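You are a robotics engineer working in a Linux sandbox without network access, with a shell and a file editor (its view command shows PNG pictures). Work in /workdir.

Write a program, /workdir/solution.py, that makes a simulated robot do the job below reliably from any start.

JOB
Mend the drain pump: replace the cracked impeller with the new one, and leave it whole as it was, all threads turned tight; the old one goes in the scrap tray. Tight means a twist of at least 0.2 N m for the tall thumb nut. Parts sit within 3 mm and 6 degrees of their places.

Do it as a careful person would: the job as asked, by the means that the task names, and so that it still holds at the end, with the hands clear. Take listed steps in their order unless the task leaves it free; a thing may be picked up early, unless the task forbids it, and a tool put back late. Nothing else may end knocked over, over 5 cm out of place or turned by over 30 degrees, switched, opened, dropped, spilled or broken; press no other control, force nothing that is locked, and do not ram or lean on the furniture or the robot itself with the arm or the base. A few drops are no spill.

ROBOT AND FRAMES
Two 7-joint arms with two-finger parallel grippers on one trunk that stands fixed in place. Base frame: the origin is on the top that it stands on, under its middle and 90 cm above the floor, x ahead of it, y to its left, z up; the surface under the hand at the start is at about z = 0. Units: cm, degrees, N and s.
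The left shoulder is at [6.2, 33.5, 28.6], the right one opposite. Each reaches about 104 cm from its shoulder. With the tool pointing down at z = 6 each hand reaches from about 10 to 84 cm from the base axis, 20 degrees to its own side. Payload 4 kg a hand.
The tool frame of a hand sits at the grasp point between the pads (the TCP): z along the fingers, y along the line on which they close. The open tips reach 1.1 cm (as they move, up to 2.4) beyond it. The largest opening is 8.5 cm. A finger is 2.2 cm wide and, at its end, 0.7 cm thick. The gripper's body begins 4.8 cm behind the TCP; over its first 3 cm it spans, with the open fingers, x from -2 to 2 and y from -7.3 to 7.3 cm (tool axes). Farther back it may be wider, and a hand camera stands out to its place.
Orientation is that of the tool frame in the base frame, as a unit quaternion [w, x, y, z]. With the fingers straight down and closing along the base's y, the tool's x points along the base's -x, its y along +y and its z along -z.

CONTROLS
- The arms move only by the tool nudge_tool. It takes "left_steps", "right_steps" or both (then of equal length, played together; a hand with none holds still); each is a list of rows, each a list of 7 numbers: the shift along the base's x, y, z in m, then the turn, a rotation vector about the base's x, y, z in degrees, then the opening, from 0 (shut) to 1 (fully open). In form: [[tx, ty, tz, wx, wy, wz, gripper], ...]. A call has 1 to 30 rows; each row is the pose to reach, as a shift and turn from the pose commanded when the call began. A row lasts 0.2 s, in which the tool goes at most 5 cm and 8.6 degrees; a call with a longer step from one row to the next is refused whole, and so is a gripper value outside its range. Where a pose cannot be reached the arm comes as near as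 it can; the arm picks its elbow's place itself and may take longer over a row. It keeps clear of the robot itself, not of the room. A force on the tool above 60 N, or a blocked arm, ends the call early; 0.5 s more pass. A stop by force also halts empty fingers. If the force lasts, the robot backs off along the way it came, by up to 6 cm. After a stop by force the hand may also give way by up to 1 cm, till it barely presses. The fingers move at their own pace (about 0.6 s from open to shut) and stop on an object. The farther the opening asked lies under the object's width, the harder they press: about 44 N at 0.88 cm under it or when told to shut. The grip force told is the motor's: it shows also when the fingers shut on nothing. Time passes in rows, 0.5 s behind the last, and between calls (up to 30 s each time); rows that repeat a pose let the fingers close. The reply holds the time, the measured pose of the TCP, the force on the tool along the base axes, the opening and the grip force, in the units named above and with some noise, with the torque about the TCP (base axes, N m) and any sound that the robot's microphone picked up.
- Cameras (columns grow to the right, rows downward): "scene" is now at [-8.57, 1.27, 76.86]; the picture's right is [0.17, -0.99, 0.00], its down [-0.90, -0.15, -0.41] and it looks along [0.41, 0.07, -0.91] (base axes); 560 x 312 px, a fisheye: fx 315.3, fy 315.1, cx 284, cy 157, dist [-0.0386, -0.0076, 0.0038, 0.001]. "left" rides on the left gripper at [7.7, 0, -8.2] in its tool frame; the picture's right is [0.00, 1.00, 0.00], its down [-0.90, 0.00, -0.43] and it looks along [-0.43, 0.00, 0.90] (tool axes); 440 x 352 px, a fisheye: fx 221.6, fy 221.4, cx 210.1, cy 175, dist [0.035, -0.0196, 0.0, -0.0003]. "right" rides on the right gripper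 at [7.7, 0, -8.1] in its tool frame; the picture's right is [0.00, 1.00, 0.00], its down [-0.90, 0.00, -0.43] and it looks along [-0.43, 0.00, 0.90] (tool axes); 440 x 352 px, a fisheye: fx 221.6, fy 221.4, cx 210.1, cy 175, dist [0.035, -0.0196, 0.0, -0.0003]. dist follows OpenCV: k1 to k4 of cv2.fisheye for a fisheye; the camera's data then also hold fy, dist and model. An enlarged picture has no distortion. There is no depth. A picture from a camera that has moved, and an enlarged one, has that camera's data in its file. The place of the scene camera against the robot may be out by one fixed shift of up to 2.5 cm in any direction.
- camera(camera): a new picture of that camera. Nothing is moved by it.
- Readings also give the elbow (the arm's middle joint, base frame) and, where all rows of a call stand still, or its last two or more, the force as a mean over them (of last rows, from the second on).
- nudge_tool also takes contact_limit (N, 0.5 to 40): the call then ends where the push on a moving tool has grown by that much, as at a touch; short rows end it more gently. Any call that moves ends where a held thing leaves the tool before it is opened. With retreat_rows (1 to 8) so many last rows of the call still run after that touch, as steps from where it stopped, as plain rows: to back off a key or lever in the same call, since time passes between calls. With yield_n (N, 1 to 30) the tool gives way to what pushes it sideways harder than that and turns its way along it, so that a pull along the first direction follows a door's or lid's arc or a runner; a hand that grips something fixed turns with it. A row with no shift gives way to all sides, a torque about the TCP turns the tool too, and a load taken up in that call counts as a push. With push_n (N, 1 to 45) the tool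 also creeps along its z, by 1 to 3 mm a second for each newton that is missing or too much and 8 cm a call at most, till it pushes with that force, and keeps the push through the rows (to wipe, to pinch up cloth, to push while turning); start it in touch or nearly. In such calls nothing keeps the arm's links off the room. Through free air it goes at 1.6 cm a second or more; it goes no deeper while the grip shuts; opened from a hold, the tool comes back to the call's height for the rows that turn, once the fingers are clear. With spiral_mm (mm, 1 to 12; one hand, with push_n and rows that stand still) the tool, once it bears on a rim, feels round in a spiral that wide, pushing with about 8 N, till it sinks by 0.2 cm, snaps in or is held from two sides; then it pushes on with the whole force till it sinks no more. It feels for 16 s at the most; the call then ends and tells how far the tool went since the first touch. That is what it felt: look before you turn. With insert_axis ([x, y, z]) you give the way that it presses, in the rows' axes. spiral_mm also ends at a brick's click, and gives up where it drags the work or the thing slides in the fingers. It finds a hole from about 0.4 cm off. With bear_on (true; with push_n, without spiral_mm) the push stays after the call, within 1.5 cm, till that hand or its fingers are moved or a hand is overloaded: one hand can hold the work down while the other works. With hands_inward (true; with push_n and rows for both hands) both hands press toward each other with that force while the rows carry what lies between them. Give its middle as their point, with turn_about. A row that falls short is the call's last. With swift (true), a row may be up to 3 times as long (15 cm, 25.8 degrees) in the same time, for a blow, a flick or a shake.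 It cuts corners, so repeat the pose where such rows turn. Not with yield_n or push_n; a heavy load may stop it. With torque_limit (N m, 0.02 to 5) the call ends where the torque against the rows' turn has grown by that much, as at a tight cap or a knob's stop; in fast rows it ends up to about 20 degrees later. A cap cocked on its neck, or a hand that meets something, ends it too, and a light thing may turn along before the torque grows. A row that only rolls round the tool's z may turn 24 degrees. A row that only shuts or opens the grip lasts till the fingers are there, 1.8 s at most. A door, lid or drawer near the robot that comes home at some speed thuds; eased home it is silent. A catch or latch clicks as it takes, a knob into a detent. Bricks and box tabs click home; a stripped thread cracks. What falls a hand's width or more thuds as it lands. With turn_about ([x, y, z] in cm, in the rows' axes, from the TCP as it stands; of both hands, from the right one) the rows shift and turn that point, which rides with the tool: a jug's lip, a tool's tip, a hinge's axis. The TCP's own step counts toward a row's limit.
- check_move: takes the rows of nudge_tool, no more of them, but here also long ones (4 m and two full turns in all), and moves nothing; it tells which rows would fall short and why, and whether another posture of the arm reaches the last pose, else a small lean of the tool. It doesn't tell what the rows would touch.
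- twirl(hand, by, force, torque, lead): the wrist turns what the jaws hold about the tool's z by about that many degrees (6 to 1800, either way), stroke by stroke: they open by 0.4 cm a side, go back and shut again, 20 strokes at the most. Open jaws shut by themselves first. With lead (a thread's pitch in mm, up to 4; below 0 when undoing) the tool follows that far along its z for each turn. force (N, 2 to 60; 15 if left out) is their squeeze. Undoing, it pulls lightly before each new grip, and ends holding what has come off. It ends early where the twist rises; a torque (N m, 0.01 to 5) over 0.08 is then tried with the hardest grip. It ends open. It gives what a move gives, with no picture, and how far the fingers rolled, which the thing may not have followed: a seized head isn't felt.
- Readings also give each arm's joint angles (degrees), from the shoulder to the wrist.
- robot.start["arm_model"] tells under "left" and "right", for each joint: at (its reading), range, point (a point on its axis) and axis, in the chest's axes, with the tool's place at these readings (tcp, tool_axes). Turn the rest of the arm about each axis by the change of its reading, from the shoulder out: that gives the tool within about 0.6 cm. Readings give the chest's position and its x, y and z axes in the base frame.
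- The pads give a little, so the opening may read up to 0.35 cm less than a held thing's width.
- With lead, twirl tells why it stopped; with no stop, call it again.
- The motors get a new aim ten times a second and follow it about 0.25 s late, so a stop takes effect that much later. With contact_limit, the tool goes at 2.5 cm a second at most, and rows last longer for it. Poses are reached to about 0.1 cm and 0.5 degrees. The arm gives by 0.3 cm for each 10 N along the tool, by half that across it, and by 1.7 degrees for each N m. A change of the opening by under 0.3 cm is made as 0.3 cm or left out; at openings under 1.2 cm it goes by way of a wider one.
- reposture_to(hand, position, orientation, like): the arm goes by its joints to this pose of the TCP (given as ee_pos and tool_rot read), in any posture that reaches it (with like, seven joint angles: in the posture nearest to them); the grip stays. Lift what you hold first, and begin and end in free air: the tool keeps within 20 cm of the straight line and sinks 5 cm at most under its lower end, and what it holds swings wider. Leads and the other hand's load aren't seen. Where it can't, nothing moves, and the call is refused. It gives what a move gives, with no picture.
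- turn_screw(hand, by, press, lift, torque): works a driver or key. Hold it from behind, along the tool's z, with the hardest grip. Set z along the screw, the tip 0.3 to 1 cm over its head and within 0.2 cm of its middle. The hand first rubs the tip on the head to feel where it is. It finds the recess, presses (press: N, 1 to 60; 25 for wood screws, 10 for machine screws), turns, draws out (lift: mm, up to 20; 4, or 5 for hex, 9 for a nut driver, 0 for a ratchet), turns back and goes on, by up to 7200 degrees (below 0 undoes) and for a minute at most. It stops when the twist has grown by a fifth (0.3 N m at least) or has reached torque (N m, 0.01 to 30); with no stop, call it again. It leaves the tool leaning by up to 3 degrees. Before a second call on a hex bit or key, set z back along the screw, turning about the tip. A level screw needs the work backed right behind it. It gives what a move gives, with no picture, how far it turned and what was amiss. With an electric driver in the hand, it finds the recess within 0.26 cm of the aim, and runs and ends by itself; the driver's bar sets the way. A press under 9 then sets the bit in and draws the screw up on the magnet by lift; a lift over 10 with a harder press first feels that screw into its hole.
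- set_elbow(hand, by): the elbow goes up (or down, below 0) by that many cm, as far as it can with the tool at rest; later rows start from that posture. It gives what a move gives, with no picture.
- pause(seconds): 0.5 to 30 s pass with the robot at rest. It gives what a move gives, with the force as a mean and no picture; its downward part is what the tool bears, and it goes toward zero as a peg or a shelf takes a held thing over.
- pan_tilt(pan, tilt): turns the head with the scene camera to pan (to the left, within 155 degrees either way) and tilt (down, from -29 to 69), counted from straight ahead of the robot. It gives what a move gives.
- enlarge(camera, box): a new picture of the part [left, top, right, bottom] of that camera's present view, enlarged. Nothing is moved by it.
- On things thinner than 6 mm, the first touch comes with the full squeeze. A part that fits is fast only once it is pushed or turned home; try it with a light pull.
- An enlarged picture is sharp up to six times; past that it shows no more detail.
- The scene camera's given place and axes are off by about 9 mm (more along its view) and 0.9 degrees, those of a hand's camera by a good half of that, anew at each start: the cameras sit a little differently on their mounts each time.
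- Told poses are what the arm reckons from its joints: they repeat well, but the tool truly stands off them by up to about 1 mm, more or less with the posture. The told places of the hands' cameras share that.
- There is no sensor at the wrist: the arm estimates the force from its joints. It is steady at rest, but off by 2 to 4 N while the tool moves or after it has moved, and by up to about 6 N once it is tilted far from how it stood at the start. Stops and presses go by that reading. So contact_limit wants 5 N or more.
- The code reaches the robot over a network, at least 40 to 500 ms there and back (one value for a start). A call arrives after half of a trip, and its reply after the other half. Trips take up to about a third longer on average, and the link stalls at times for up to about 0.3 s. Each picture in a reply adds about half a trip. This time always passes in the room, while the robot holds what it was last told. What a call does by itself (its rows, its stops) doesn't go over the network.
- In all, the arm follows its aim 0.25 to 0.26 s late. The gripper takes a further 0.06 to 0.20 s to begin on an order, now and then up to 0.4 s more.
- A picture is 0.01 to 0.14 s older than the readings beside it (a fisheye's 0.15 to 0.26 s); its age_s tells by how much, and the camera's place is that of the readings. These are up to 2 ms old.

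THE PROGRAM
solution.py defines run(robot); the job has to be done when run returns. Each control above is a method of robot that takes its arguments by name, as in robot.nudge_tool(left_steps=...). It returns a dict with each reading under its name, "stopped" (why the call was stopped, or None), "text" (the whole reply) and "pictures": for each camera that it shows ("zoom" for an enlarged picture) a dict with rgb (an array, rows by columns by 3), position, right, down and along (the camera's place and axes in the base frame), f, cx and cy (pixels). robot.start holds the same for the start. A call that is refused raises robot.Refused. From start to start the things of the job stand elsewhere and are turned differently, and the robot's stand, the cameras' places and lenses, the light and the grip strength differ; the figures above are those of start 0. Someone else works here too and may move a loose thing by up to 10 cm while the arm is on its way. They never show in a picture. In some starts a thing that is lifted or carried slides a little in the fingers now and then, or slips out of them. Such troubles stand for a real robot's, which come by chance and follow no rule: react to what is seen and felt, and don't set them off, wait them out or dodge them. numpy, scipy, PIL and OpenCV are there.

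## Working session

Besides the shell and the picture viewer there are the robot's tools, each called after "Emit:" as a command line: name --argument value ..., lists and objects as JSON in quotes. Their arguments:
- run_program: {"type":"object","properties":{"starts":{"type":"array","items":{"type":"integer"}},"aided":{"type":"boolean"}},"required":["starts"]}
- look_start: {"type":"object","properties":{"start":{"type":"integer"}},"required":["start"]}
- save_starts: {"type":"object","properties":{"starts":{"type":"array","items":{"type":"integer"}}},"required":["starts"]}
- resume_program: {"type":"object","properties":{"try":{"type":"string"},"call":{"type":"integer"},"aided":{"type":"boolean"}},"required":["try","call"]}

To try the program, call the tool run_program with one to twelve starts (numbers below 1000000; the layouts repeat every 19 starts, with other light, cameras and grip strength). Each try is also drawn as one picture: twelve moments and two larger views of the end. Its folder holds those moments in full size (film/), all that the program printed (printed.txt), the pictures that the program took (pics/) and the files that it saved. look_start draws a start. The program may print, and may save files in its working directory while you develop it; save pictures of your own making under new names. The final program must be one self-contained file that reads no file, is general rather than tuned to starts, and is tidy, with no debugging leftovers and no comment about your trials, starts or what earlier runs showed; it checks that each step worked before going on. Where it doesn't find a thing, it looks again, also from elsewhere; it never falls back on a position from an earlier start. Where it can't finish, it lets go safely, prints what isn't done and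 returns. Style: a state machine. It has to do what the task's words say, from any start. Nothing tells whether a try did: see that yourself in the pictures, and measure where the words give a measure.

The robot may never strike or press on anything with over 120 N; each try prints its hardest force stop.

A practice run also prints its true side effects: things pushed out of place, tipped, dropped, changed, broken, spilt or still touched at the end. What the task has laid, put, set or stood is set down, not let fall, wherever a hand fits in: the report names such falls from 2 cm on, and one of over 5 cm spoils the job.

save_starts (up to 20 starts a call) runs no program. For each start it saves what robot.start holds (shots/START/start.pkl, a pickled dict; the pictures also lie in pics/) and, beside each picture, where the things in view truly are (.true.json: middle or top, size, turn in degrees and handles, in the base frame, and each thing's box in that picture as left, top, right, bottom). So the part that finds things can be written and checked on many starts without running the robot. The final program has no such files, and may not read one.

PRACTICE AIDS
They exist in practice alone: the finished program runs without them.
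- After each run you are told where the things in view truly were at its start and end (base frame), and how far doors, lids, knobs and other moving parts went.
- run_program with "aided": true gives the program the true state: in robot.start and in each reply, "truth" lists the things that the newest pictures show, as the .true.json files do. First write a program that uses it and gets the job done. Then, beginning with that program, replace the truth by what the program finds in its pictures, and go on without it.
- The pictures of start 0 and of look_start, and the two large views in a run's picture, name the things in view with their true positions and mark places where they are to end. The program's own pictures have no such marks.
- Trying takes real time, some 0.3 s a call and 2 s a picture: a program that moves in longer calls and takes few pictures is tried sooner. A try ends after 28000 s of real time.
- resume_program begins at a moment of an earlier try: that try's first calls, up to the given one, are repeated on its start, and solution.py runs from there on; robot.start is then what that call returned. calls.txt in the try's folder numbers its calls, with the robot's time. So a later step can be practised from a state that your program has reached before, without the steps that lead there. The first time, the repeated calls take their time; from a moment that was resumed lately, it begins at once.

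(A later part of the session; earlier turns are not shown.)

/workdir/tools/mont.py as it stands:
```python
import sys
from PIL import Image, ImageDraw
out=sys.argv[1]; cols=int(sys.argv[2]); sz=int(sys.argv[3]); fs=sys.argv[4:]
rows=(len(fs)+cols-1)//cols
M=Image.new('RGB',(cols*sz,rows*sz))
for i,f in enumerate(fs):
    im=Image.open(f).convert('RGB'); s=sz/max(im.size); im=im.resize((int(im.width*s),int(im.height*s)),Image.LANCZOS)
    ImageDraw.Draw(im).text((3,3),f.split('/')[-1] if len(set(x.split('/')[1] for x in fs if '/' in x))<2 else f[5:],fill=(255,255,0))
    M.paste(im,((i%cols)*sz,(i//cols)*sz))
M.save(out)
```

Emit:
run_program --starts '[105,107,109,112]' --aided false

```text
start 105: the program ran to its end; ended at 1860 s after 362 calls; force stops 0; side effects: none; picture: runs/024_start105/film.png
truly, at the start (base frame, cm): pump motor middle [32.2, 16.5, 5.4], turned -91.0 degrees; new impeller middle [29.9, -14.5, 1.8], turned -91.0 degrees; pump housing middle [32.2, 16.5, 10.4], turned -91.0 degrees; tall thumb nut middle [37.6, 16.4, 9.9], turned -91.0 degrees; tall thumb nut middle [29.9, 21.4, 9.9], turned -91.0 degrees; tall thumb nut middle [29.8, 11.6, 9.9], turned -91.0 degrees; scrap top [27.3, 35.5, 1.3], turned -91.0 degrees; starch trigger middle [45.4, 65.3, 18.1], turned to -0.0 degrees (shut 0.0, open 20.0); starch spray bottle middle [48.9, 66.0, 11.6], turned -170.0 degrees; stain remover trigger middle [61.5, 64.7, 18.1], turned to -0.0 degrees (shut 0.0, open 20.0); clothes brush middle [31.0, 66.0, 1.8], turned -176.0 degrees; leaflet middle [59.0, -7.8, 13.7], turned -90.0 degrees; stain remover spray bottle middle [64.9, 65.9, 11.6], turned -160.0 degrees; blue project board middle [33.2, 16.4, 0.5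], turned -91.0 degrees; iron heat dial middle [62.5, 33.5, 7.9], turned to 0.0 degrees (shut 0.0, open 270.0); scrap tray middle [27.3, 35.5, 2.3], turned -91.0 degrees
truly, at the end (base frame, cm): pump motor middle [32.3, 16.5, 5.4], turned -91.0 degrees; new impeller middle [32.3, 16.5, 8.2], turned -90.0 degrees; pump housing middle [32.4, 16.5, 10.4], turned -91.0 degrees; shaft cap middle [32.3, 16.5, 9.9], turned -91.0 degrees; tall thumb nut middle [37.7, 16.4, 9.9], turned -101.0 degrees; tall thumb nut middle [30.0, 21.4, 9.9], turned -126.0 degrees; tall thumb nut middle [29.9, 11.6, 9.9], turned -132.0 degrees; cracked impeller middle [27.6, 35.6, 2.2], turned -70.0 degrees; scrap top [27.4, 35.5, 1.3], turned -91.0 degrees; starch trigger middle [45.4, 65.3, 18.1], turned to -0.0 degrees (shut 0.0, open 20.0); blue project board middle [33.2, 16.4, 0.5], turned -91.0 degrees; starch spray bottle middle [48.9, 66.0, 11.6], turned -170.0 degrees; clothes brush middle [31.0, 66.0, 1.8], turned -176.0 degrees; scrap tray middle [27.4, 35.5, 2.3], turned -91.0 degrees; stain remover trigger middle [61.5, 64.7, 18.1], turned to -0.0 degrees (shut 0.0, open 20.0); iron heat dial middle [62.5, 33.5, 7.9], turned to 0.0 degrees (shut 0.0, open 270.0)
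truly, parts that move: starch trigger turns from 0 (shut) to 20 (open) degrees: -0 at the start, -0 to -0 on the way, -0 at the end; stain remover trigger turns from 0 (shut) to 20 (open) degrees: -0 at the start, -0 to -0 on the way, -0 at the end; iron heat dial turns from 0 (shut) to 270 (open) degrees: 0 at the start, 0 to 0 on the way, 0 at the end; steamer lid turns from 0 (shut) to 95 (open) degrees: -0 at the start, -0 to -0 on the way, -0 at the end; steam button slides from 0 (shut) to 3 (open) mm: -0 at the start, -0 to -0 on the way, -0 at the end

start 107: the program ran to its end; ended at 1807 s after 369 calls; force stops 0; side effects: none; picture: runs/024_start107/film.png
truly, at the start (base frame, cm): pump motor middle [33.5, 11.0, 5.4], turned -90.0 degrees; new impeller middle [31.5, -20.0, 1.8], turned -90.0 degrees; pump housing middle [33.6, 11.0, 10.4], turned -90.0 degrees; tall thumb nut middle [38.9, 11.0, 9.9], turned -90.0 degrees; tall thumb nut middle [31.2, 15.9, 9.9], turned -90.0 degrees; tall thumb nut middle [31.2, 6.1, 9.9], turned -90.0 degrees; scrap top [28.5, 30.0, 1.3], turned -90.0 degrees; starch trigger middle [45.4, 60.3, 18.1], turned to -0.0 degrees (shut 0.0, open 20.0); stain remover trigger middle [61.5, 59.7, 18.1], turned to -0.0 degrees (shut 0.0, open 20.0); starch spray bottle middle [48.9, 61.0, 11.6], turned -170.0 degrees; stain remover spray bottle middle [64.9, 60.9, 11.6], turned -160.0 degrees; iron heat dial middle [62.5, 28.5, 7.9], turned to 0.0 degrees (shut 0.0, open 270.0); leaflet middle [59.0, -12.8, 13.7], turned -90.0 degrees; blue project board middle [34.5, 11.0, 0.5], turned -90.0 degrees; iron middle [62.5, 30.0, 7.6], turned -90.0 degrees; clothes brush middle [31.0, 61.0, 1.8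], turned -176.0 degrees
truly, at the end (base frame, cm): pump motor middle [33.5, 11.0, 5.4], turned -90.0 degrees; new impeller middle [33.5, 11.0, 8.2], turned -90.0 degrees; pump housing middle [33.6, 11.0, 10.4], turned -90.0 degrees; shaft cap middle [33.5, 11.0, 9.9], turned -95.0 degrees; tall thumb nut middle [38.9, 11.0, 9.9], turned -114.0 degrees; tall thumb nut middle [31.2, 15.9, 9.9], turned -150.0 degrees; tall thumb nut middle [31.2, 6.1, 9.9], turned -132.0 degrees; cracked impeller middle [28.6, 30.1, 2.2], turned -51.0 degrees; scrap top [28.5, 30.0, 1.3], turned -90.0 degrees; starch trigger middle [45.4, 60.3, 18.1], turned to -0.0 degrees (shut 0.0, open 20.0); starch spray bottle middle [48.9, 61.0, 11.6], turned -170.0 degrees; blue project board middle [34.5, 11.0, 0.5], turned -90.0 degrees; scrap tray middle [28.5, 30.0, 2.3], turned -90.0 degrees; clothes brush middle [31.0, 61.0, 1.8], turned -176.0 degrees; stain remover trigger middle [61.5, 59.7, 18.1], turned to -0.0 degrees (shut 0.0, open 20.0); iron heat dial middle [62.5, 28.5, 7.9], turned to 0.0 degrees (shut 0.0, open 270.0)
truly, parts that move: starch trigger turns from 0 (shut) to 20 (open) degrees: -0 at the start, -0 to -0 on the way, -0 at the end; stain remover trigger turns from 0 (shut) to 20 (open) degrees: -0 at the start, -0 to -0 on the way, -0 at the end; iron heat dial turns from 0 (shut) to 270 (open) degrees: 0 at the start, 0 to 0 on the way, 0 at the end; steamer lid turns from 0 (shut) to 95 (open) degrees: -0 at the start, -0 to -0 on the way, -0 at the end; steam button slides from 0 (shut) to 3 (open) mm: -0 at the start, -0 to -0 on the way, -0 at the end

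start 109: the program ran to its end; ended at 1965 s after 467 calls; force stops 0; side effects: none; picture: runs/024_start109/film.png
truly, at the start (base frame, cm): pump motor middle [28.5, 16.0, 5.4], turned -90.0 degrees; new impeller middle [26.5, -15.0, 1.8], turned -90.0 degrees; pump housing middle [28.6, 16.0, 10.4], turned -90.0 degrees; tall thumb nut middle [33.9, 16.0, 9.9], turned -90.0 degrees; tall thumb nut middle [26.2, 20.9, 9.9], turned -90.0 degrees; tall thumb nut middle [26.2, 11.1, 9.9], turned -90.0 degrees; scrap top [23.5, 35.0, 1.3], turned -90.0 degrees; starch trigger middle [40.4, 65.3, 18.1], turned to -0.0 degrees (shut 0.0, open 20.0); stain remover trigger middle [56.5, 64.7, 18.1], turned to -0.0 degrees (shut 0.0, open 20.0); starch spray bottle middle [43.9, 66.0, 11.6], turned -170.0 degrees; leaflet middle [54.0, -7.8, 13.7], turned -90.0 degrees; stain remover spray bottle middle [59.9, 65.9, 11.6], turned -160.0 degrees; blue project board middle [29.5, 16.0, 0.5], turned -90.0 degrees; iron plug middle [67.8, 0.0, 17.2], turned -90.0 degrees; iron cord middle [62.2, 6.9, 3.4]; clothes brush middle [26.0, 66.0, 1.8], turned -176.0 degrees
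truly, at the end (base frame, cm): pump motor middle [28.5, 16.0, 5.4], turned -90.0 degrees; new impeller middle [28.5, 16.0, 8.2], turned -90.0 degrees; pump housing middle [28.7, 16.1, 10.4], turned -90.0 degrees; shaft cap middle [28.5, 16.0, 9.9], turned -6.0 degrees; tall thumb nut middle [33.9, 16.0, 9.9], turned -115.0 degrees; tall thumb nut middle [26.3, 20.9, 9.9], turned -125.0 degrees; tall thumb nut middle [26.2, 11.1, 9.9], turned 117.0 degrees; cracked impeller middle [23.7, 35.1, 2.2], turned -69.0 degrees; scrap top [23.5, 35.0, 1.3], turned -90.0 degrees; starch trigger middle [40.4, 65.3, 18.1], turned to -0.0 degrees (shut 0.0, open 20.0); starch spray bottle middle [43.9, 66.0, 11.6], turned -170.0 degrees; blue project board middle [29.5, 16.0, 0.5], turned -90.0 degrees; stain remover trigger middle [56.5, 64.7, 18.1], turned to -0.0 degrees (shut 0.0, open 20.0); scrap tray middle [23.5, 35.0, 2.3], turned -90.0 degrees; clothes brush middle [26.0, 66.0, 1.8], turned -176.0 degrees; iron heat dial middle [57.5, 33.5, 7.9], turned to 0.0 degrees (shut 0.0, open 270.0)
truly, parts that move: starch trigger turns from 0 (shut) to 20 (open) degrees: -0 at the start, -0 to -0 on the way, -0 at the end; stain remover trigger turns from 0 (shut) to 20 (open) degrees: -0 at the start, -0 to -0 on the way, -0 at the end; iron heat dial turns from 0 (shut) to 270 (open) degrees: 0 at the start, 0 to 0 on the way, 0 at the end; steamer lid turns from 0 (shut) to 95 (open) degrees: -0 at the start, -0 to -0 on the way, -0 at the end; steamer switch turns from 0 (shut) to 50 (open) degrees: -0 at the start, -0 to -0 on the way, -0 at the end

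start 112: the program ran to its end; ended at 1781 s after 372 calls; force stops 0; side effects: none; picture: runs/024_start112/film.png
truly, at the start (base frame, cm): pump motor middle [27.0, 11.5, 5.4], turned -91.0 degrees; new impeller middle [24.4, -19.5, 1.8], turned -91.0 degrees; pump housing middle [27.1, 11.5, 10.4], turned -91.0 degrees; shaft cap middle [27.0, 11.5, 9.9], turned -91.0 degrees; tall thumb nut middle [32.4, 11.4, 9.9], turned -91.0 degrees; tall thumb nut middle [24.8, 16.4, 9.9], turned -91.0 degrees; tall thumb nut middle [24.6, 6.6, 9.9], turned -91.0 degrees; cracked impeller middle [27.0, 11.5, 8.2], turned -91.0 degrees; scrap top [22.3, 30.5, 1.3], turned -91.0 degrees; starch trigger middle [40.4, 60.3, 18.1], turned to -0.0 degrees (shut 0.0, open 20.0); stain remover trigger middle [56.5, 59.7, 18.1], turned to -0.0 degrees (shut 0.0, open 20.0); starch spray bottle middle [43.9, 61.0, 11.6], turned -170.0 degrees; stain remover spray bottle middle [59.9, 60.9, 11.6], turned -160.0 degrees; iron heat dial middle [57.5, 28.5, 7.9], turned to 0.0 degrees (shut 0.0, open 270.0); leaflet middle [54.0, -12.8, 13.7], turned -90.0 degrees; iron plug middle [67.8, -5.0, 17.2], turned -90.0 degrees
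truly, at the end (base frame, cm): pump motor middle [27.1, 11.5, 5.4], turned -91.0 degrees; new impeller middle [27.1, 11.5, 8.2], turned -91.0 degrees; pump housing middle [27.2, 11.6, 10.4], turned -91.0 degrees; shaft cap middle [27.1, 11.5, 9.9], turned -70.0 degrees; tall thumb nut middle [32.5, 11.4, 9.9], turned -128.0 degrees; tall thumb nut middle [24.9, 16.4, 9.9], turned -125.0 degrees; tall thumb nut middle [24.7, 6.6, 9.9], turned -129.0 degrees; cracked impeller middle [22.4, 30.5, 2.2], turned -51.0 degrees; scrap top [22.3, 30.6, 1.3], turned -91.0 degrees; starch trigger middle [40.4, 60.3, 18.1], turned to -0.0 degrees (shut 0.0, open 20.0); starch spray bottle middle [43.9, 61.0, 11.6], turned -170.0 degrees; stain remover trigger middle [56.5, 59.7, 18.1], turned to -0.0 degrees (shut 0.0, open 20.0); blue project board middle [28.0, 11.4, 0.5], turned -91.0 degrees; scrap tray middle [22.3, 30.6, 2.3], turned -91.0 degrees; clothes brush middle [26.0, 61.0, 1.8], turned -176.0 degrees; iron heat dial middle [57.5, 28.5, 7.9], turned to 0.0 degrees (shut 0.0, open 270.0)
truly, parts that move: starch trigger turns from 0 (shut) to 20 (open) degrees: -0 at the start, -0 to -0 on the way, -0 at the end; stain remover trigger turns from 0 (shut) to 20 (open) degrees: -0 at the start, -0 to -0 on the way, -0 at the end; iron heat dial turns from 0 (shut) to 270 (open) degrees: 0 at the start, 0 to 0 on the way, 0 at the end; steamer lid turns from 0 (shut) to 95 (open) degrees: -0 at the start, -0 to -0 on the way, -0 at the end; steamer switch turns from 0 (shut) to 50 (open) degrees: -0 at the start, -0 to -0 on the way, -0 at the end
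```

```bash
cd /workdir; for d in runs/024_start*; do echo "== $d: printed: $(wc -c < $d/printed.txt)"; grep twirl $d/calls.txt | awk '{printf "%s@%s ",$1,$2}'; echo; done; ls runs/024_start109/pics/*.png | wc -l;  fs=$(ls runs/024_start109/pics/*.png | awk -F/ '{n=substr($NF,1,3)+0; if(n>=125 && n<=290) print}'); echo $fs | wc -w; python3 tools/mont.py /tmp/m109a.png 10 160 $fs;  fs=$(ls runs/024_start109/pics/*.png | awk -F/ '{n=substr($NF,1,3)+0; if(n>290) print}'); echo $fs | wc -w; python3 tools/mont.py /tmp/m109b.png 10 160 $fs
```

```text
== runs/024_start105: printed: 0
34@166.4 36@237.2 38@305.8 62@424.0 64@494.5 66@561.4 91@681.3 93@751.8 95@819.9 277@1209.2 278@1281.1 280@1320.2 281@1331.5 282@1344.2 312@1460.7 314@1532.2 316@1571.5 317@1582.7 318@1595.6 348@1710.0 349@1781.7 351@1821.1 352@1832.7 353@1845.7 
== runs/024_start107: printed: 0
33@160.0 34@228.9 36@295.9 60@400.5 62@470.6 64@541.8 66@562.0 91@676.8 93@746.7 95@815.6 281@1167.5 283@1228.6 284@1280.6 285@1292.0 286@1304.6 317@1414.9 319@1486.2 320@1524.3 321@1535.5 322@1548.1 354@1658.4 356@1731.0 358@1769.9 359@1781.2 360@1794.1 
== runs/024_start109: printed: 0
34@144.3 35@214.2 37@285.2 39@305.0 64@415.6 66@485.6 68@553.0 92@663.3 94@735.0 96@802.0 383@1350.1 384@1421.3 385@1459.5 386@1470.8 387@1483.1 417@1586.3 418@1657.2 420@1695.9 421@1707.0 422@1719.5 454@1825.8 455@1884.7 456@1936.4 457@1947.9 458@1953.7 
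== runs/024_start112: printed: 0
33@157.9 35@227.9 37@296.5 61@409.0 63@479.0 65@545.7 89@657.5 91@726.5 93@793.7 287@1147.8 289@1220.9 290@1258.2 291@1269.5 292@1282.4 323@1391.4 324@1462.8 326@1501.6 327@1512.9 328@1526.0 358@1634.4 359@1706.1 361@1745.6 362@1756.6 363@1769.3 
156
56
68
```

View /tmp/m109a.png

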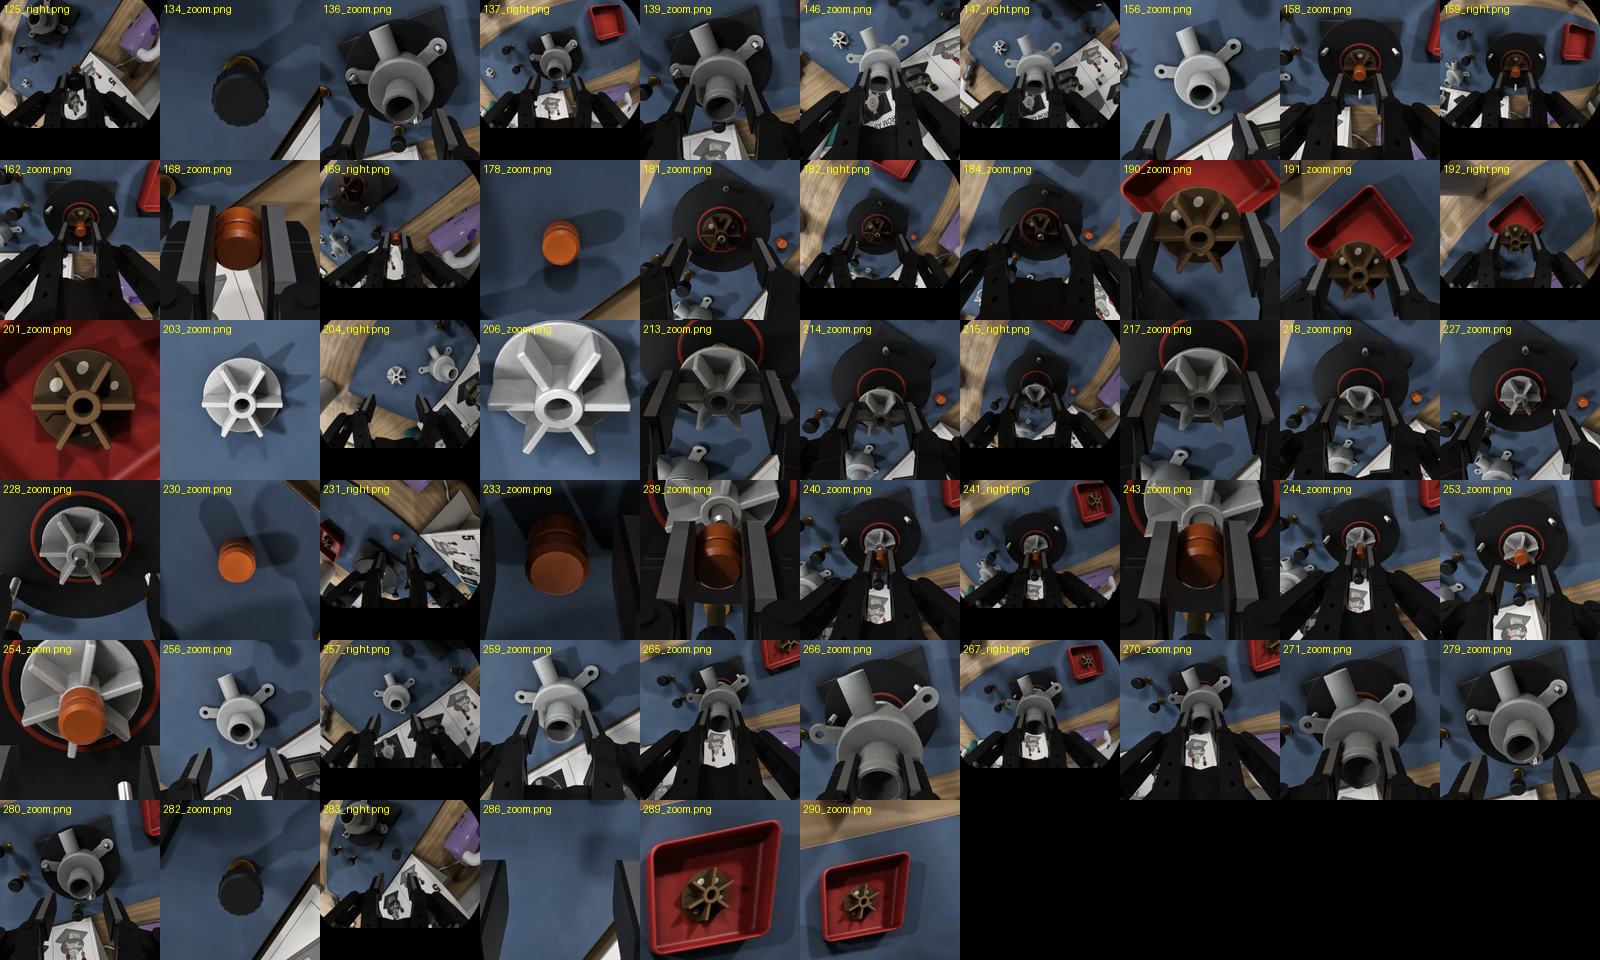

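View /tmp/m109b.png

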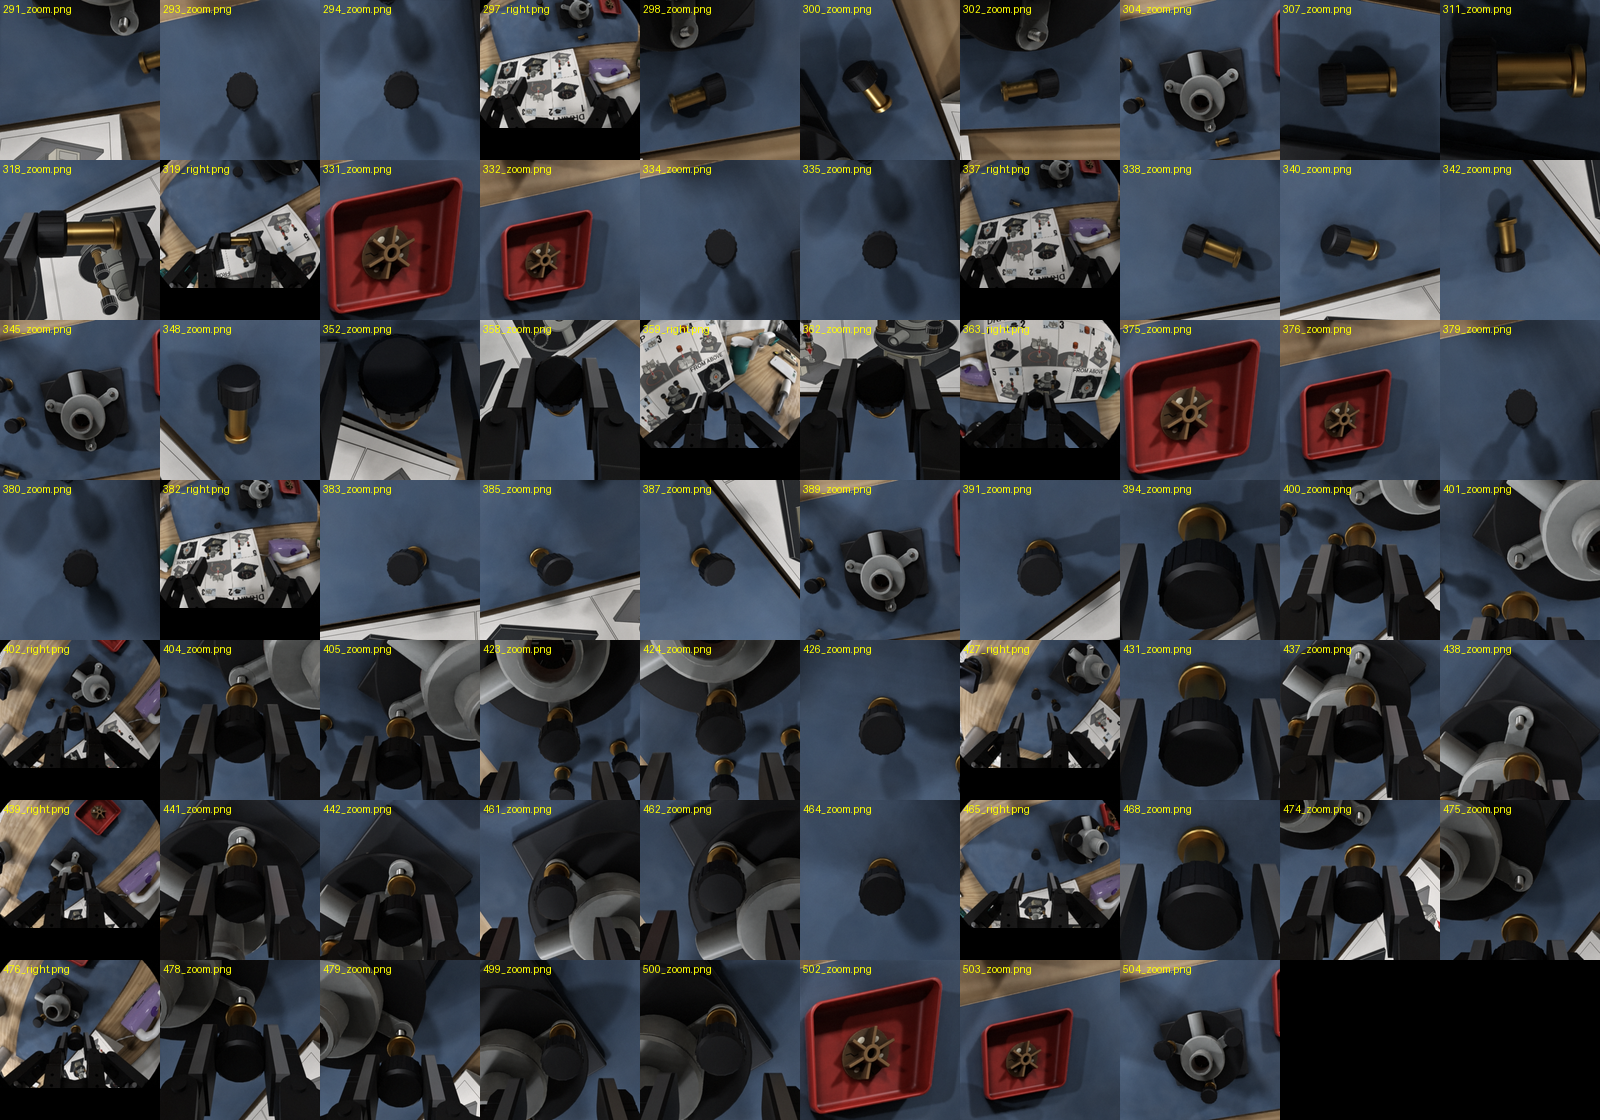

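Emit:
run_program --starts '[113,115,117,120]' --aided false

```text
start 113: the program ran to its end; ended at 1734 s after 372 calls; force stops 0; side effects: none; picture: runs/025_start113/film.png
truly, at the start (base frame, cm): pump motor middle [27.2, 11.4, 5.4], turned -91.0 degrees; new impeller middle [24.7, -19.6, 1.8], turned -91.0 degrees; pump housing middle [27.2, 11.4, 10.4], turned -91.0 degrees; shaft cap middle [27.2, 11.4, 9.9], turned -91.0 degrees; tall thumb nut middle [32.6, 11.3, 9.9], turned -91.0 degrees; tall thumb nut middle [25.0, 16.3, 9.9], turned -91.0 degrees; tall thumb nut middle [24.8, 6.5, 9.9], turned -91.0 degrees; cracked impeller middle [27.2, 11.4, 8.2], turned -91.0 degrees; scrap top [22.5, 30.5, 1.3], turned -91.0 degrees; starch trigger middle [40.4, 60.3, 18.1], turned to -0.0 degrees (shut 0.0, open 20.0); stain remover trigger middle [56.5, 59.7, 18.1], turned to -0.0 degrees (shut 0.0, open 20.0); starch spray bottle middle [43.9, 61.0, 11.6], turned -170.0 degrees; iron heat dial middle [57.5, 28.5, 7.9], turned to 0.0 degrees (shut 0.0, open 270.0); stain remover spray bottle middle [59.9, 60.9, 11.6], turned -160.0 degrees; iron middle [57.5, 30.0, 7.6], turned -90.0 degrees; leaflet middle [54.0, -12.8, 13.7], turned -90.0 degrees
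truly, at the end (base frame, cm): pump motor middle [27.2, 11.4, 5.4], turned -91.0 degrees; new impeller middle [27.2, 11.4, 8.2], turned -91.0 degrees; pump housing middle [27.3, 11.4, 10.4], turned -92.0 degrees; shaft cap middle [27.2, 11.4, 9.9], turned 145.0 degrees; tall thumb nut middle [32.6, 11.3, 9.9], turned -110.0 degrees; tall thumb nut middle [25.0, 16.3, 9.9], turned -128.0 degrees; tall thumb nut middle [24.8, 6.5, 9.9], turned -130.0 degrees; cracked impeller middle [22.5, 30.5, 2.2], turned -51.0 degrees; scrap top [22.5, 30.5, 1.3], turned -91.0 degrees; starch trigger middle [40.4, 60.3, 18.1], turned to -0.0 degrees (shut 0.0, open 20.0); starch spray bottle middle [43.9, 61.0, 11.6], turned -170.0 degrees; stain remover trigger middle [56.5, 59.7, 18.1], turned to -0.0 degrees (shut 0.0, open 20.0); blue project board middle [28.2, 11.4, 0.5], turned -91.0 degrees; scrap tray middle [22.5, 30.5, 2.3], turned -91.0 degrees; clothes brush middle [26.0, 61.0, 1.8], turned -176.0 degrees; iron heat dial middle [57.5, 28.5, 7.9], turned to 0.0 degrees (shut 0.0, open 270.0)
truly, parts that move: starch trigger turns from 0 (shut) to 20 (open) degrees: -0 at the start, -0 to -0 on the way, -0 at the end; stain remover trigger turns from 0 (shut) to 20 (open) degrees: -0 at the start, -0 to -0 on the way, -0 at the end; iron heat dial turns from 0 (shut) to 270 (open) degrees: 0 at the start, 0 to 0 on the way, 0 at the end; steamer lid turns from 0 (shut) to 95 (open) degrees: -0 at the start, -0 to -0 on the way, -0 at the end; steamer switch turns from 0 (shut) to 50 (open) degrees: -0 at the start, -0 to -0 on the way, -0 at the end

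start 115: the program ran to its end; ended at 1702 s after 371 calls; force stops 0; side effects: none; picture: runs/025_start115/film.png
truly, at the start (base frame, cm): pump motor middle [28.5, 11.0, 5.4], turned -90.0 degrees; new impeller middle [26.5, -20.0, 1.8], turned -90.0 degrees; pump housing middle [28.6, 11.0, 10.4], turned -90.0 degrees; shaft cap middle [28.5, 11.0, 9.9], turned -90.0 degrees; tall thumb nut middle [33.9, 11.0, 9.9], turned -90.0 degrees; tall thumb nut middle [26.2, 15.9, 9.9], turned -90.0 degrees; tall thumb nut middle [26.2, 6.1, 9.9], turned -90.0 degrees; cracked impeller middle [28.5, 11.0, 8.2], turned -90.0 degrees; scrap top [23.5, 30.0, 1.3], turned -90.0 degrees; starch trigger middle [40.4, 60.3, 18.1], turned to -0.0 degrees (shut 0.0, open 20.0); stain remover trigger middle [56.5, 59.7, 18.1], turned to -0.0 degrees (shut 0.0, open 20.0); starch spray bottle middle [43.9, 61.0, 11.6], turned -170.0 degrees; stain remover spray bottle middle [59.9, 60.9, 11.6], turned -160.0 degrees; leaflet middle [54.0, -12.8, 13.7], turned -90.0 degrees; blue project board middle [29.5, 11.0, 0.5], turned -90.0 degrees; iron heat dial middle [57.5, 28.5, 7.9], turned to 0.0 degrees (shut 0.0, open 270.0)
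truly, at the end (base frame, cm): pump motor middle [28.5, 11.0, 5.4], turned -90.0 degrees; new impeller middle [28.5, 11.0, 8.2], turned -91.0 degrees; pump housing middle [28.6, 11.1, 10.4], turned -90.0 degrees; shaft cap middle [28.5, 11.0, 9.9], turned -110.0 degrees; tall thumb nut middle [33.9, 11.0, 9.9], turned -102.0 degrees; tall thumb nut middle [26.2, 15.9, 9.9], turned -130.0 degrees; tall thumb nut middle [26.2, 6.1, 9.9], turned -129.0 degrees; cracked impeller middle [23.4, 30.1, 2.2], turned -50.0 degrees; scrap top [23.5, 30.0, 1.3], turned -90.0 degrees; starch trigger middle [40.4, 60.3, 18.1], turned to -0.0 degrees (shut 0.0, open 20.0); starch spray bottle middle [43.9, 61.0, 11.6], turned -170.0 degrees; stain remover trigger middle [56.5, 59.7, 18.1], turned to -0.0 degrees (shut 0.0, open 20.0); blue project board middle [29.5, 11.0, 0.5], turned -90.0 degrees; scrap tray middle [23.5, 30.0, 2.3], turned -90.0 degrees; clothes brush middle [26.0, 61.0, 1.8], turned -176.0 degrees; iron heat dial middle [57.5, 28.5, 7.9], turned to 0.0 degrees (shut 0.0, open 270.0)
truly, parts that move: starch trigger turns from 0 (shut) to 20 (open) degrees: -0 at the start, -0 to -0 on the way, -0 at the end; stain remover trigger turns from 0 (shut) to 20 (open) degrees: -0 at the start, -0 to -0 on the way, -0 at the end; iron heat dial turns from 0 (shut) to 270 (open) degrees: 0 at the start, 0 to 0 on the way, 0 at the end; steamer lid turns from 0 (shut) to 95 (open) degrees: -0 at the start, -0 to -0 on the way, -0 at the end; steam button slides from 0 (shut) to 3 (open) mm: -0 at the start, -0 to -0 on the way, -0 at the end

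start 117: the program ran to its end; ended at 1908 s after 404 calls; force stops 0; side effects: none; picture: runs/025_start117/film.png
truly, at the start (base frame, cm): pump motor middle [33.5, 11.0, 5.4], turned -90.0 degrees; new impeller middle [31.5, -20.0, 1.8], turned -90.0 degrees; pump housing middle [33.6, 11.0, 10.4], turned -90.0 degrees; tall thumb nut middle [38.9, 11.0, 9.9], turned -90.0 degrees; tall thumb nut middle [31.2, 15.9, 9.9], turned -90.0 degrees; tall thumb nut middle [31.2, 6.1, 9.9], turned -90.0 degrees; scrap top [28.5, 30.0, 1.3], turned -90.0 degrees; starch trigger middle [45.4, 60.3, 18.1], turned to -0.0 degrees (shut 0.0, open 20.0); stain remover trigger middle [61.5, 59.7, 18.1], turned to -0.0 degrees (shut 0.0, open 20.0); starch spray bottle middle [48.9, 61.0, 11.6], turned -170.0 degrees; blue project board middle [34.5, 11.0, 0.5], turned -90.0 degrees; leaflet middle [59.0, -12.8, 13.7], turned -90.0 degrees; stain remover spray bottle middle [64.9, 60.9, 11.6], turned -160.0 degrees; clothes brush middle [31.0, 61.0, 1.8], turned -176.0 degrees; iron plug middle [72.8, -5.0, 17.2], turned -90.0 degrees; iron heat dial middle [62.5, 28.5, 7.9], turned to 0.0 degrees (shut 0.0, open 270.0)
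truly, at the end (base frame, cm): pump motor middle [33.5, 11.0, 5.4], turned -90.0 degrees; new impeller middle [33.6, 11.0, 8.2], turned -90.0 degrees; pump housing middle [33.6, 11.1, 10.4], turned -90.0 degrees; shaft cap middle [33.5, 11.0, 9.9], turned -90.0 degrees; tall thumb nut middle [38.9, 11.0, 9.9], turned -85.0 degrees; tall thumb nut middle [31.2, 15.9, 9.9], turned -143.0 degrees; tall thumb nut middle [31.3, 6.1, 9.9], turned -115.0 degrees; cracked impeller middle [28.7, 30.0, 2.2], turned -50.0 degrees; scrap top [28.5, 30.0, 1.3], turned -90.0 degrees; starch trigger middle [45.4, 60.3, 18.1], turned to -0.0 degrees (shut 0.0, open 20.0); starch spray bottle middle [48.9, 61.0, 11.6], turned -170.0 degrees; blue project board middle [34.5, 11.0, 0.5], turned -90.0 degrees; scrap tray middle [28.5, 30.0, 2.3], turned -90.0 degrees; clothes brush middle [31.0, 61.0, 1.8], turned -176.0 degrees; stain remover trigger middle [61.5, 59.7, 18.1], turned to -0.0 degrees (shut 0.0, open 20.0); iron heat dial middle [62.5, 28.5, 7.9], turned to 0.0 degrees (shut 0.0, open 270.0)
truly, parts that move: starch trigger turns from 0 (shut) to 20 (open) degrees: -0 at the start, -0 to -0 on the way, -0 at the end; stain remover trigger turns from 0 (shut) to 20 (open) degrees: -0 at the start, -0 to -0 on the way, -0 at the end; iron heat dial turns from 0 (shut) to 270 (open) degrees: 0 at the start, 0 to 0 on the way, 0 at the end; steamer lid turns from 0 (shut) to 95 (open) degrees: -0 at the start, -0 to -0 on the way, -0 at the end; steam button slides from 0 (shut) to 3 (open) mm: -0 at the start, -0 to -0 on the way, -0 at the end

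start 120: the program ran to its end; ended at 1760 s after 371 calls; force stops 0; side effects: none; picture: runs/025_start120/film.png
truly, at the start (base frame, cm): pump motor middle [28.2, 11.5, 5.4], turned -90.0 degrees; new impeller middle [26.0, -19.5, 1.8], turned -90.0 degrees; pump housing middle [28.3, 11.5, 10.4], turned -90.0 degrees; shaft cap middle [28.2, 11.5, 9.9], turned -90.0 degrees; tall thumb nut middle [33.6, 11.5, 9.9], turned -90.0 degrees; tall thumb nut middle [26.0, 16.4, 9.9], turned -90.0 degrees; tall thumb nut middle [25.9, 6.6, 9.9], turned -90.0 degrees; cracked impeller middle [28.2, 11.5, 8.2], turned -90.0 degrees; scrap top [23.3, 30.5, 1.3], turned -90.0 degrees; starch trigger middle [40.4, 60.3, 18.1], turned to -0.0 degrees (shut 0.0, open 20.0); stain remover trigger middle [56.5, 59.7, 18.1], turned to -0.0 degrees (shut 0.0, open 20.0); starch spray bottle middle [43.9, 61.0, 11.6], turned -170.0 degrees; stain remover spray bottle middle [59.9, 60.9, 11.6], turned -160.0 degrees; clothes brush middle [26.0, 61.0, 1.8], turned -176.0 degrees; leaflet middle [54.0, -12.8, 13.7], turned -90.0 degrees; iron plug middle [67.8, -5.0, 17.2], turned -90.0 degrees
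truly, at the end (base frame, cm): pump motor middle [28.3, 11.5, 5.4], turned -90.0 degrees; new impeller middle [28.3, 11.5, 8.2], turned -91.0 degrees; pump housing middle [28.4, 11.6, 10.4], turned -91.0 degrees; shaft cap middle [28.3, 11.5, 9.9], turned -90.0 degrees; tall thumb nut middle [33.7, 11.5, 9.9], turned -118.0 degrees; tall thumb nut middle [26.0, 16.4, 9.9], turned -124.0 degrees; tall thumb nut middle [26.0, 6.6, 9.9], turned -128.0 degrees; cracked impeller middle [23.5, 30.6, 2.2], turned -50.0 degrees; scrap top [23.4, 30.6, 1.3], turned -90.0 degrees; starch trigger middle [40.4, 60.3, 18.1], turned to -0.0 degrees (shut 0.0, open 20.0); starch spray bottle middle [43.9, 61.0, 11.6], turned -170.0 degrees; stain remover trigger middle [56.5, 59.7, 18.1], turned to -0.0 degrees (shut 0.0, open 20.0); blue project board middle [29.2, 11.5, 0.5], turned -90.0 degrees; scrap tray middle [23.4, 30.6, 2.3], turned -90.0 degrees; clothes brush middle [26.0, 61.0, 1.8], turned -176.0 degrees; iron heat dial middle [57.5, 28.5, 7.9], turned to 0.0 degrees (shut 0.0, open 270.0)
truly, parts that move: starch trigger turns from 0 (shut) to 20 (open) degrees: -0 at the start, -0 to -0 on the way, -0 at the end; stain remover trigger turns from 0 (shut) to 20 (open) degrees: -0 at the start, -0 to -0 on the way, -0 at the end; iron heat dial turns from 0 (shut) to 270 (open) degrees: 0 at the start, 0 to 0 on the way, 0 at the end; steamer lid turns from 0 (shut) to 95 (open) degrees: -0 at the start, -0 to -0 on the way, -0 at the end
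```

```bash
cd /workdir; for d in runs/025_start*; do echo "== $d: printed: $(wc -c < $d/printed.txt)"; grep twirl $d/calls.txt | awk '{printf "%s@%s ",$1,$2}'; echo; done; for d in runs/02[345]_start*; do echo -n "$d pics $(ls $d/pics/*.png | wc -l); "; done; echo; fs=$(ls runs/025_start117/pics/*.png | tail -n +18); echo $fs | wc -w; python3 tools/mont.py /tmp/m117.png 12 135 $fs; fs=$(for d in runs/02[345]_start*; do ls $d/pics/*.png | tail -1; ls $d/pics/*.png | tail -2 | head -1; done); python3 tools/mont.py /tmp/ends.png 8 200 $fs
```

```text
== runs/025_start113: printed: 0
33@141.7 35@211.7 37@282.0 39@301.6 65@414.6 67@484.5 69@550.8 94@661.1 96@729.7 98@795.5 284@1124.5 285@1195.5 287@1233.6 288@1244.8 289@1249.8 321@1355.5 323@1427.2 325@1465.9 326@1477.1 327@1482.4 357@1586.0 359@1646.6 361@1698.9 362@1710.1 363@1722.8 
== runs/025_start115: printed: 0
33@149.4 35@219.0 37@286.4 63@397.3 65@467.0 67@534.3 92@643.4 94@713.1 96@780.8 282@1081.7 283@1151.8 285@1190.0 286@1201.2 287@1214.2 321@1324.3 323@1396.7 325@1435.2 326@1446.3 327@1459.6 357@1559.6 358@1629.1 360@1668.4 361@1679.6 362@1692.0 
== runs/025_start117: printed: 0
34@142.7 36@213.3 38@284.7 40@304.4 65@417.6 67@489.6 69@557.7 94@670.8 96@740.7 98@809.5 318@1274.6 320@1347.8 321@1386.3 322@1398.0 323@1411.1 354@1520.1 356@1580.7 357@1633.7 358@1645.5 359@1658.7 390@1766.3 391@1825.8 393@1878.7 394@1890.0 395@1896.0 
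== runs/025_start120: printed: 0
34@149.9 36@221.0 38@288.7 63@391.5 65@461.8 67@530.5 69@550.1 93@660.2 95@729.4 97@795.2 286@1120.4 288@1192.7 289@1230.9 290@1242.1 291@1254.6 321@1358.3 323@1431.6 324@1469.3 325@1480.6 326@1493.1 356@1607.8 358@1689.1 360@1731.8 361@1743.2 362@1748.2 
runs/023_start100 pics 116; runs/023_start101 pics 116; runs/023_start102 pics 142; runs/023_start103 pics 116; runs/024_start105 pics 116; runs/024_start107 pics 116; runs/024_start109 pics 156; runs/024_start112 pics 118; runs/025_start113 pics 116; runs/025_start115 pics 116; runs/025_start117 pics 134; runs/025_start120 pics 116; 
117
```

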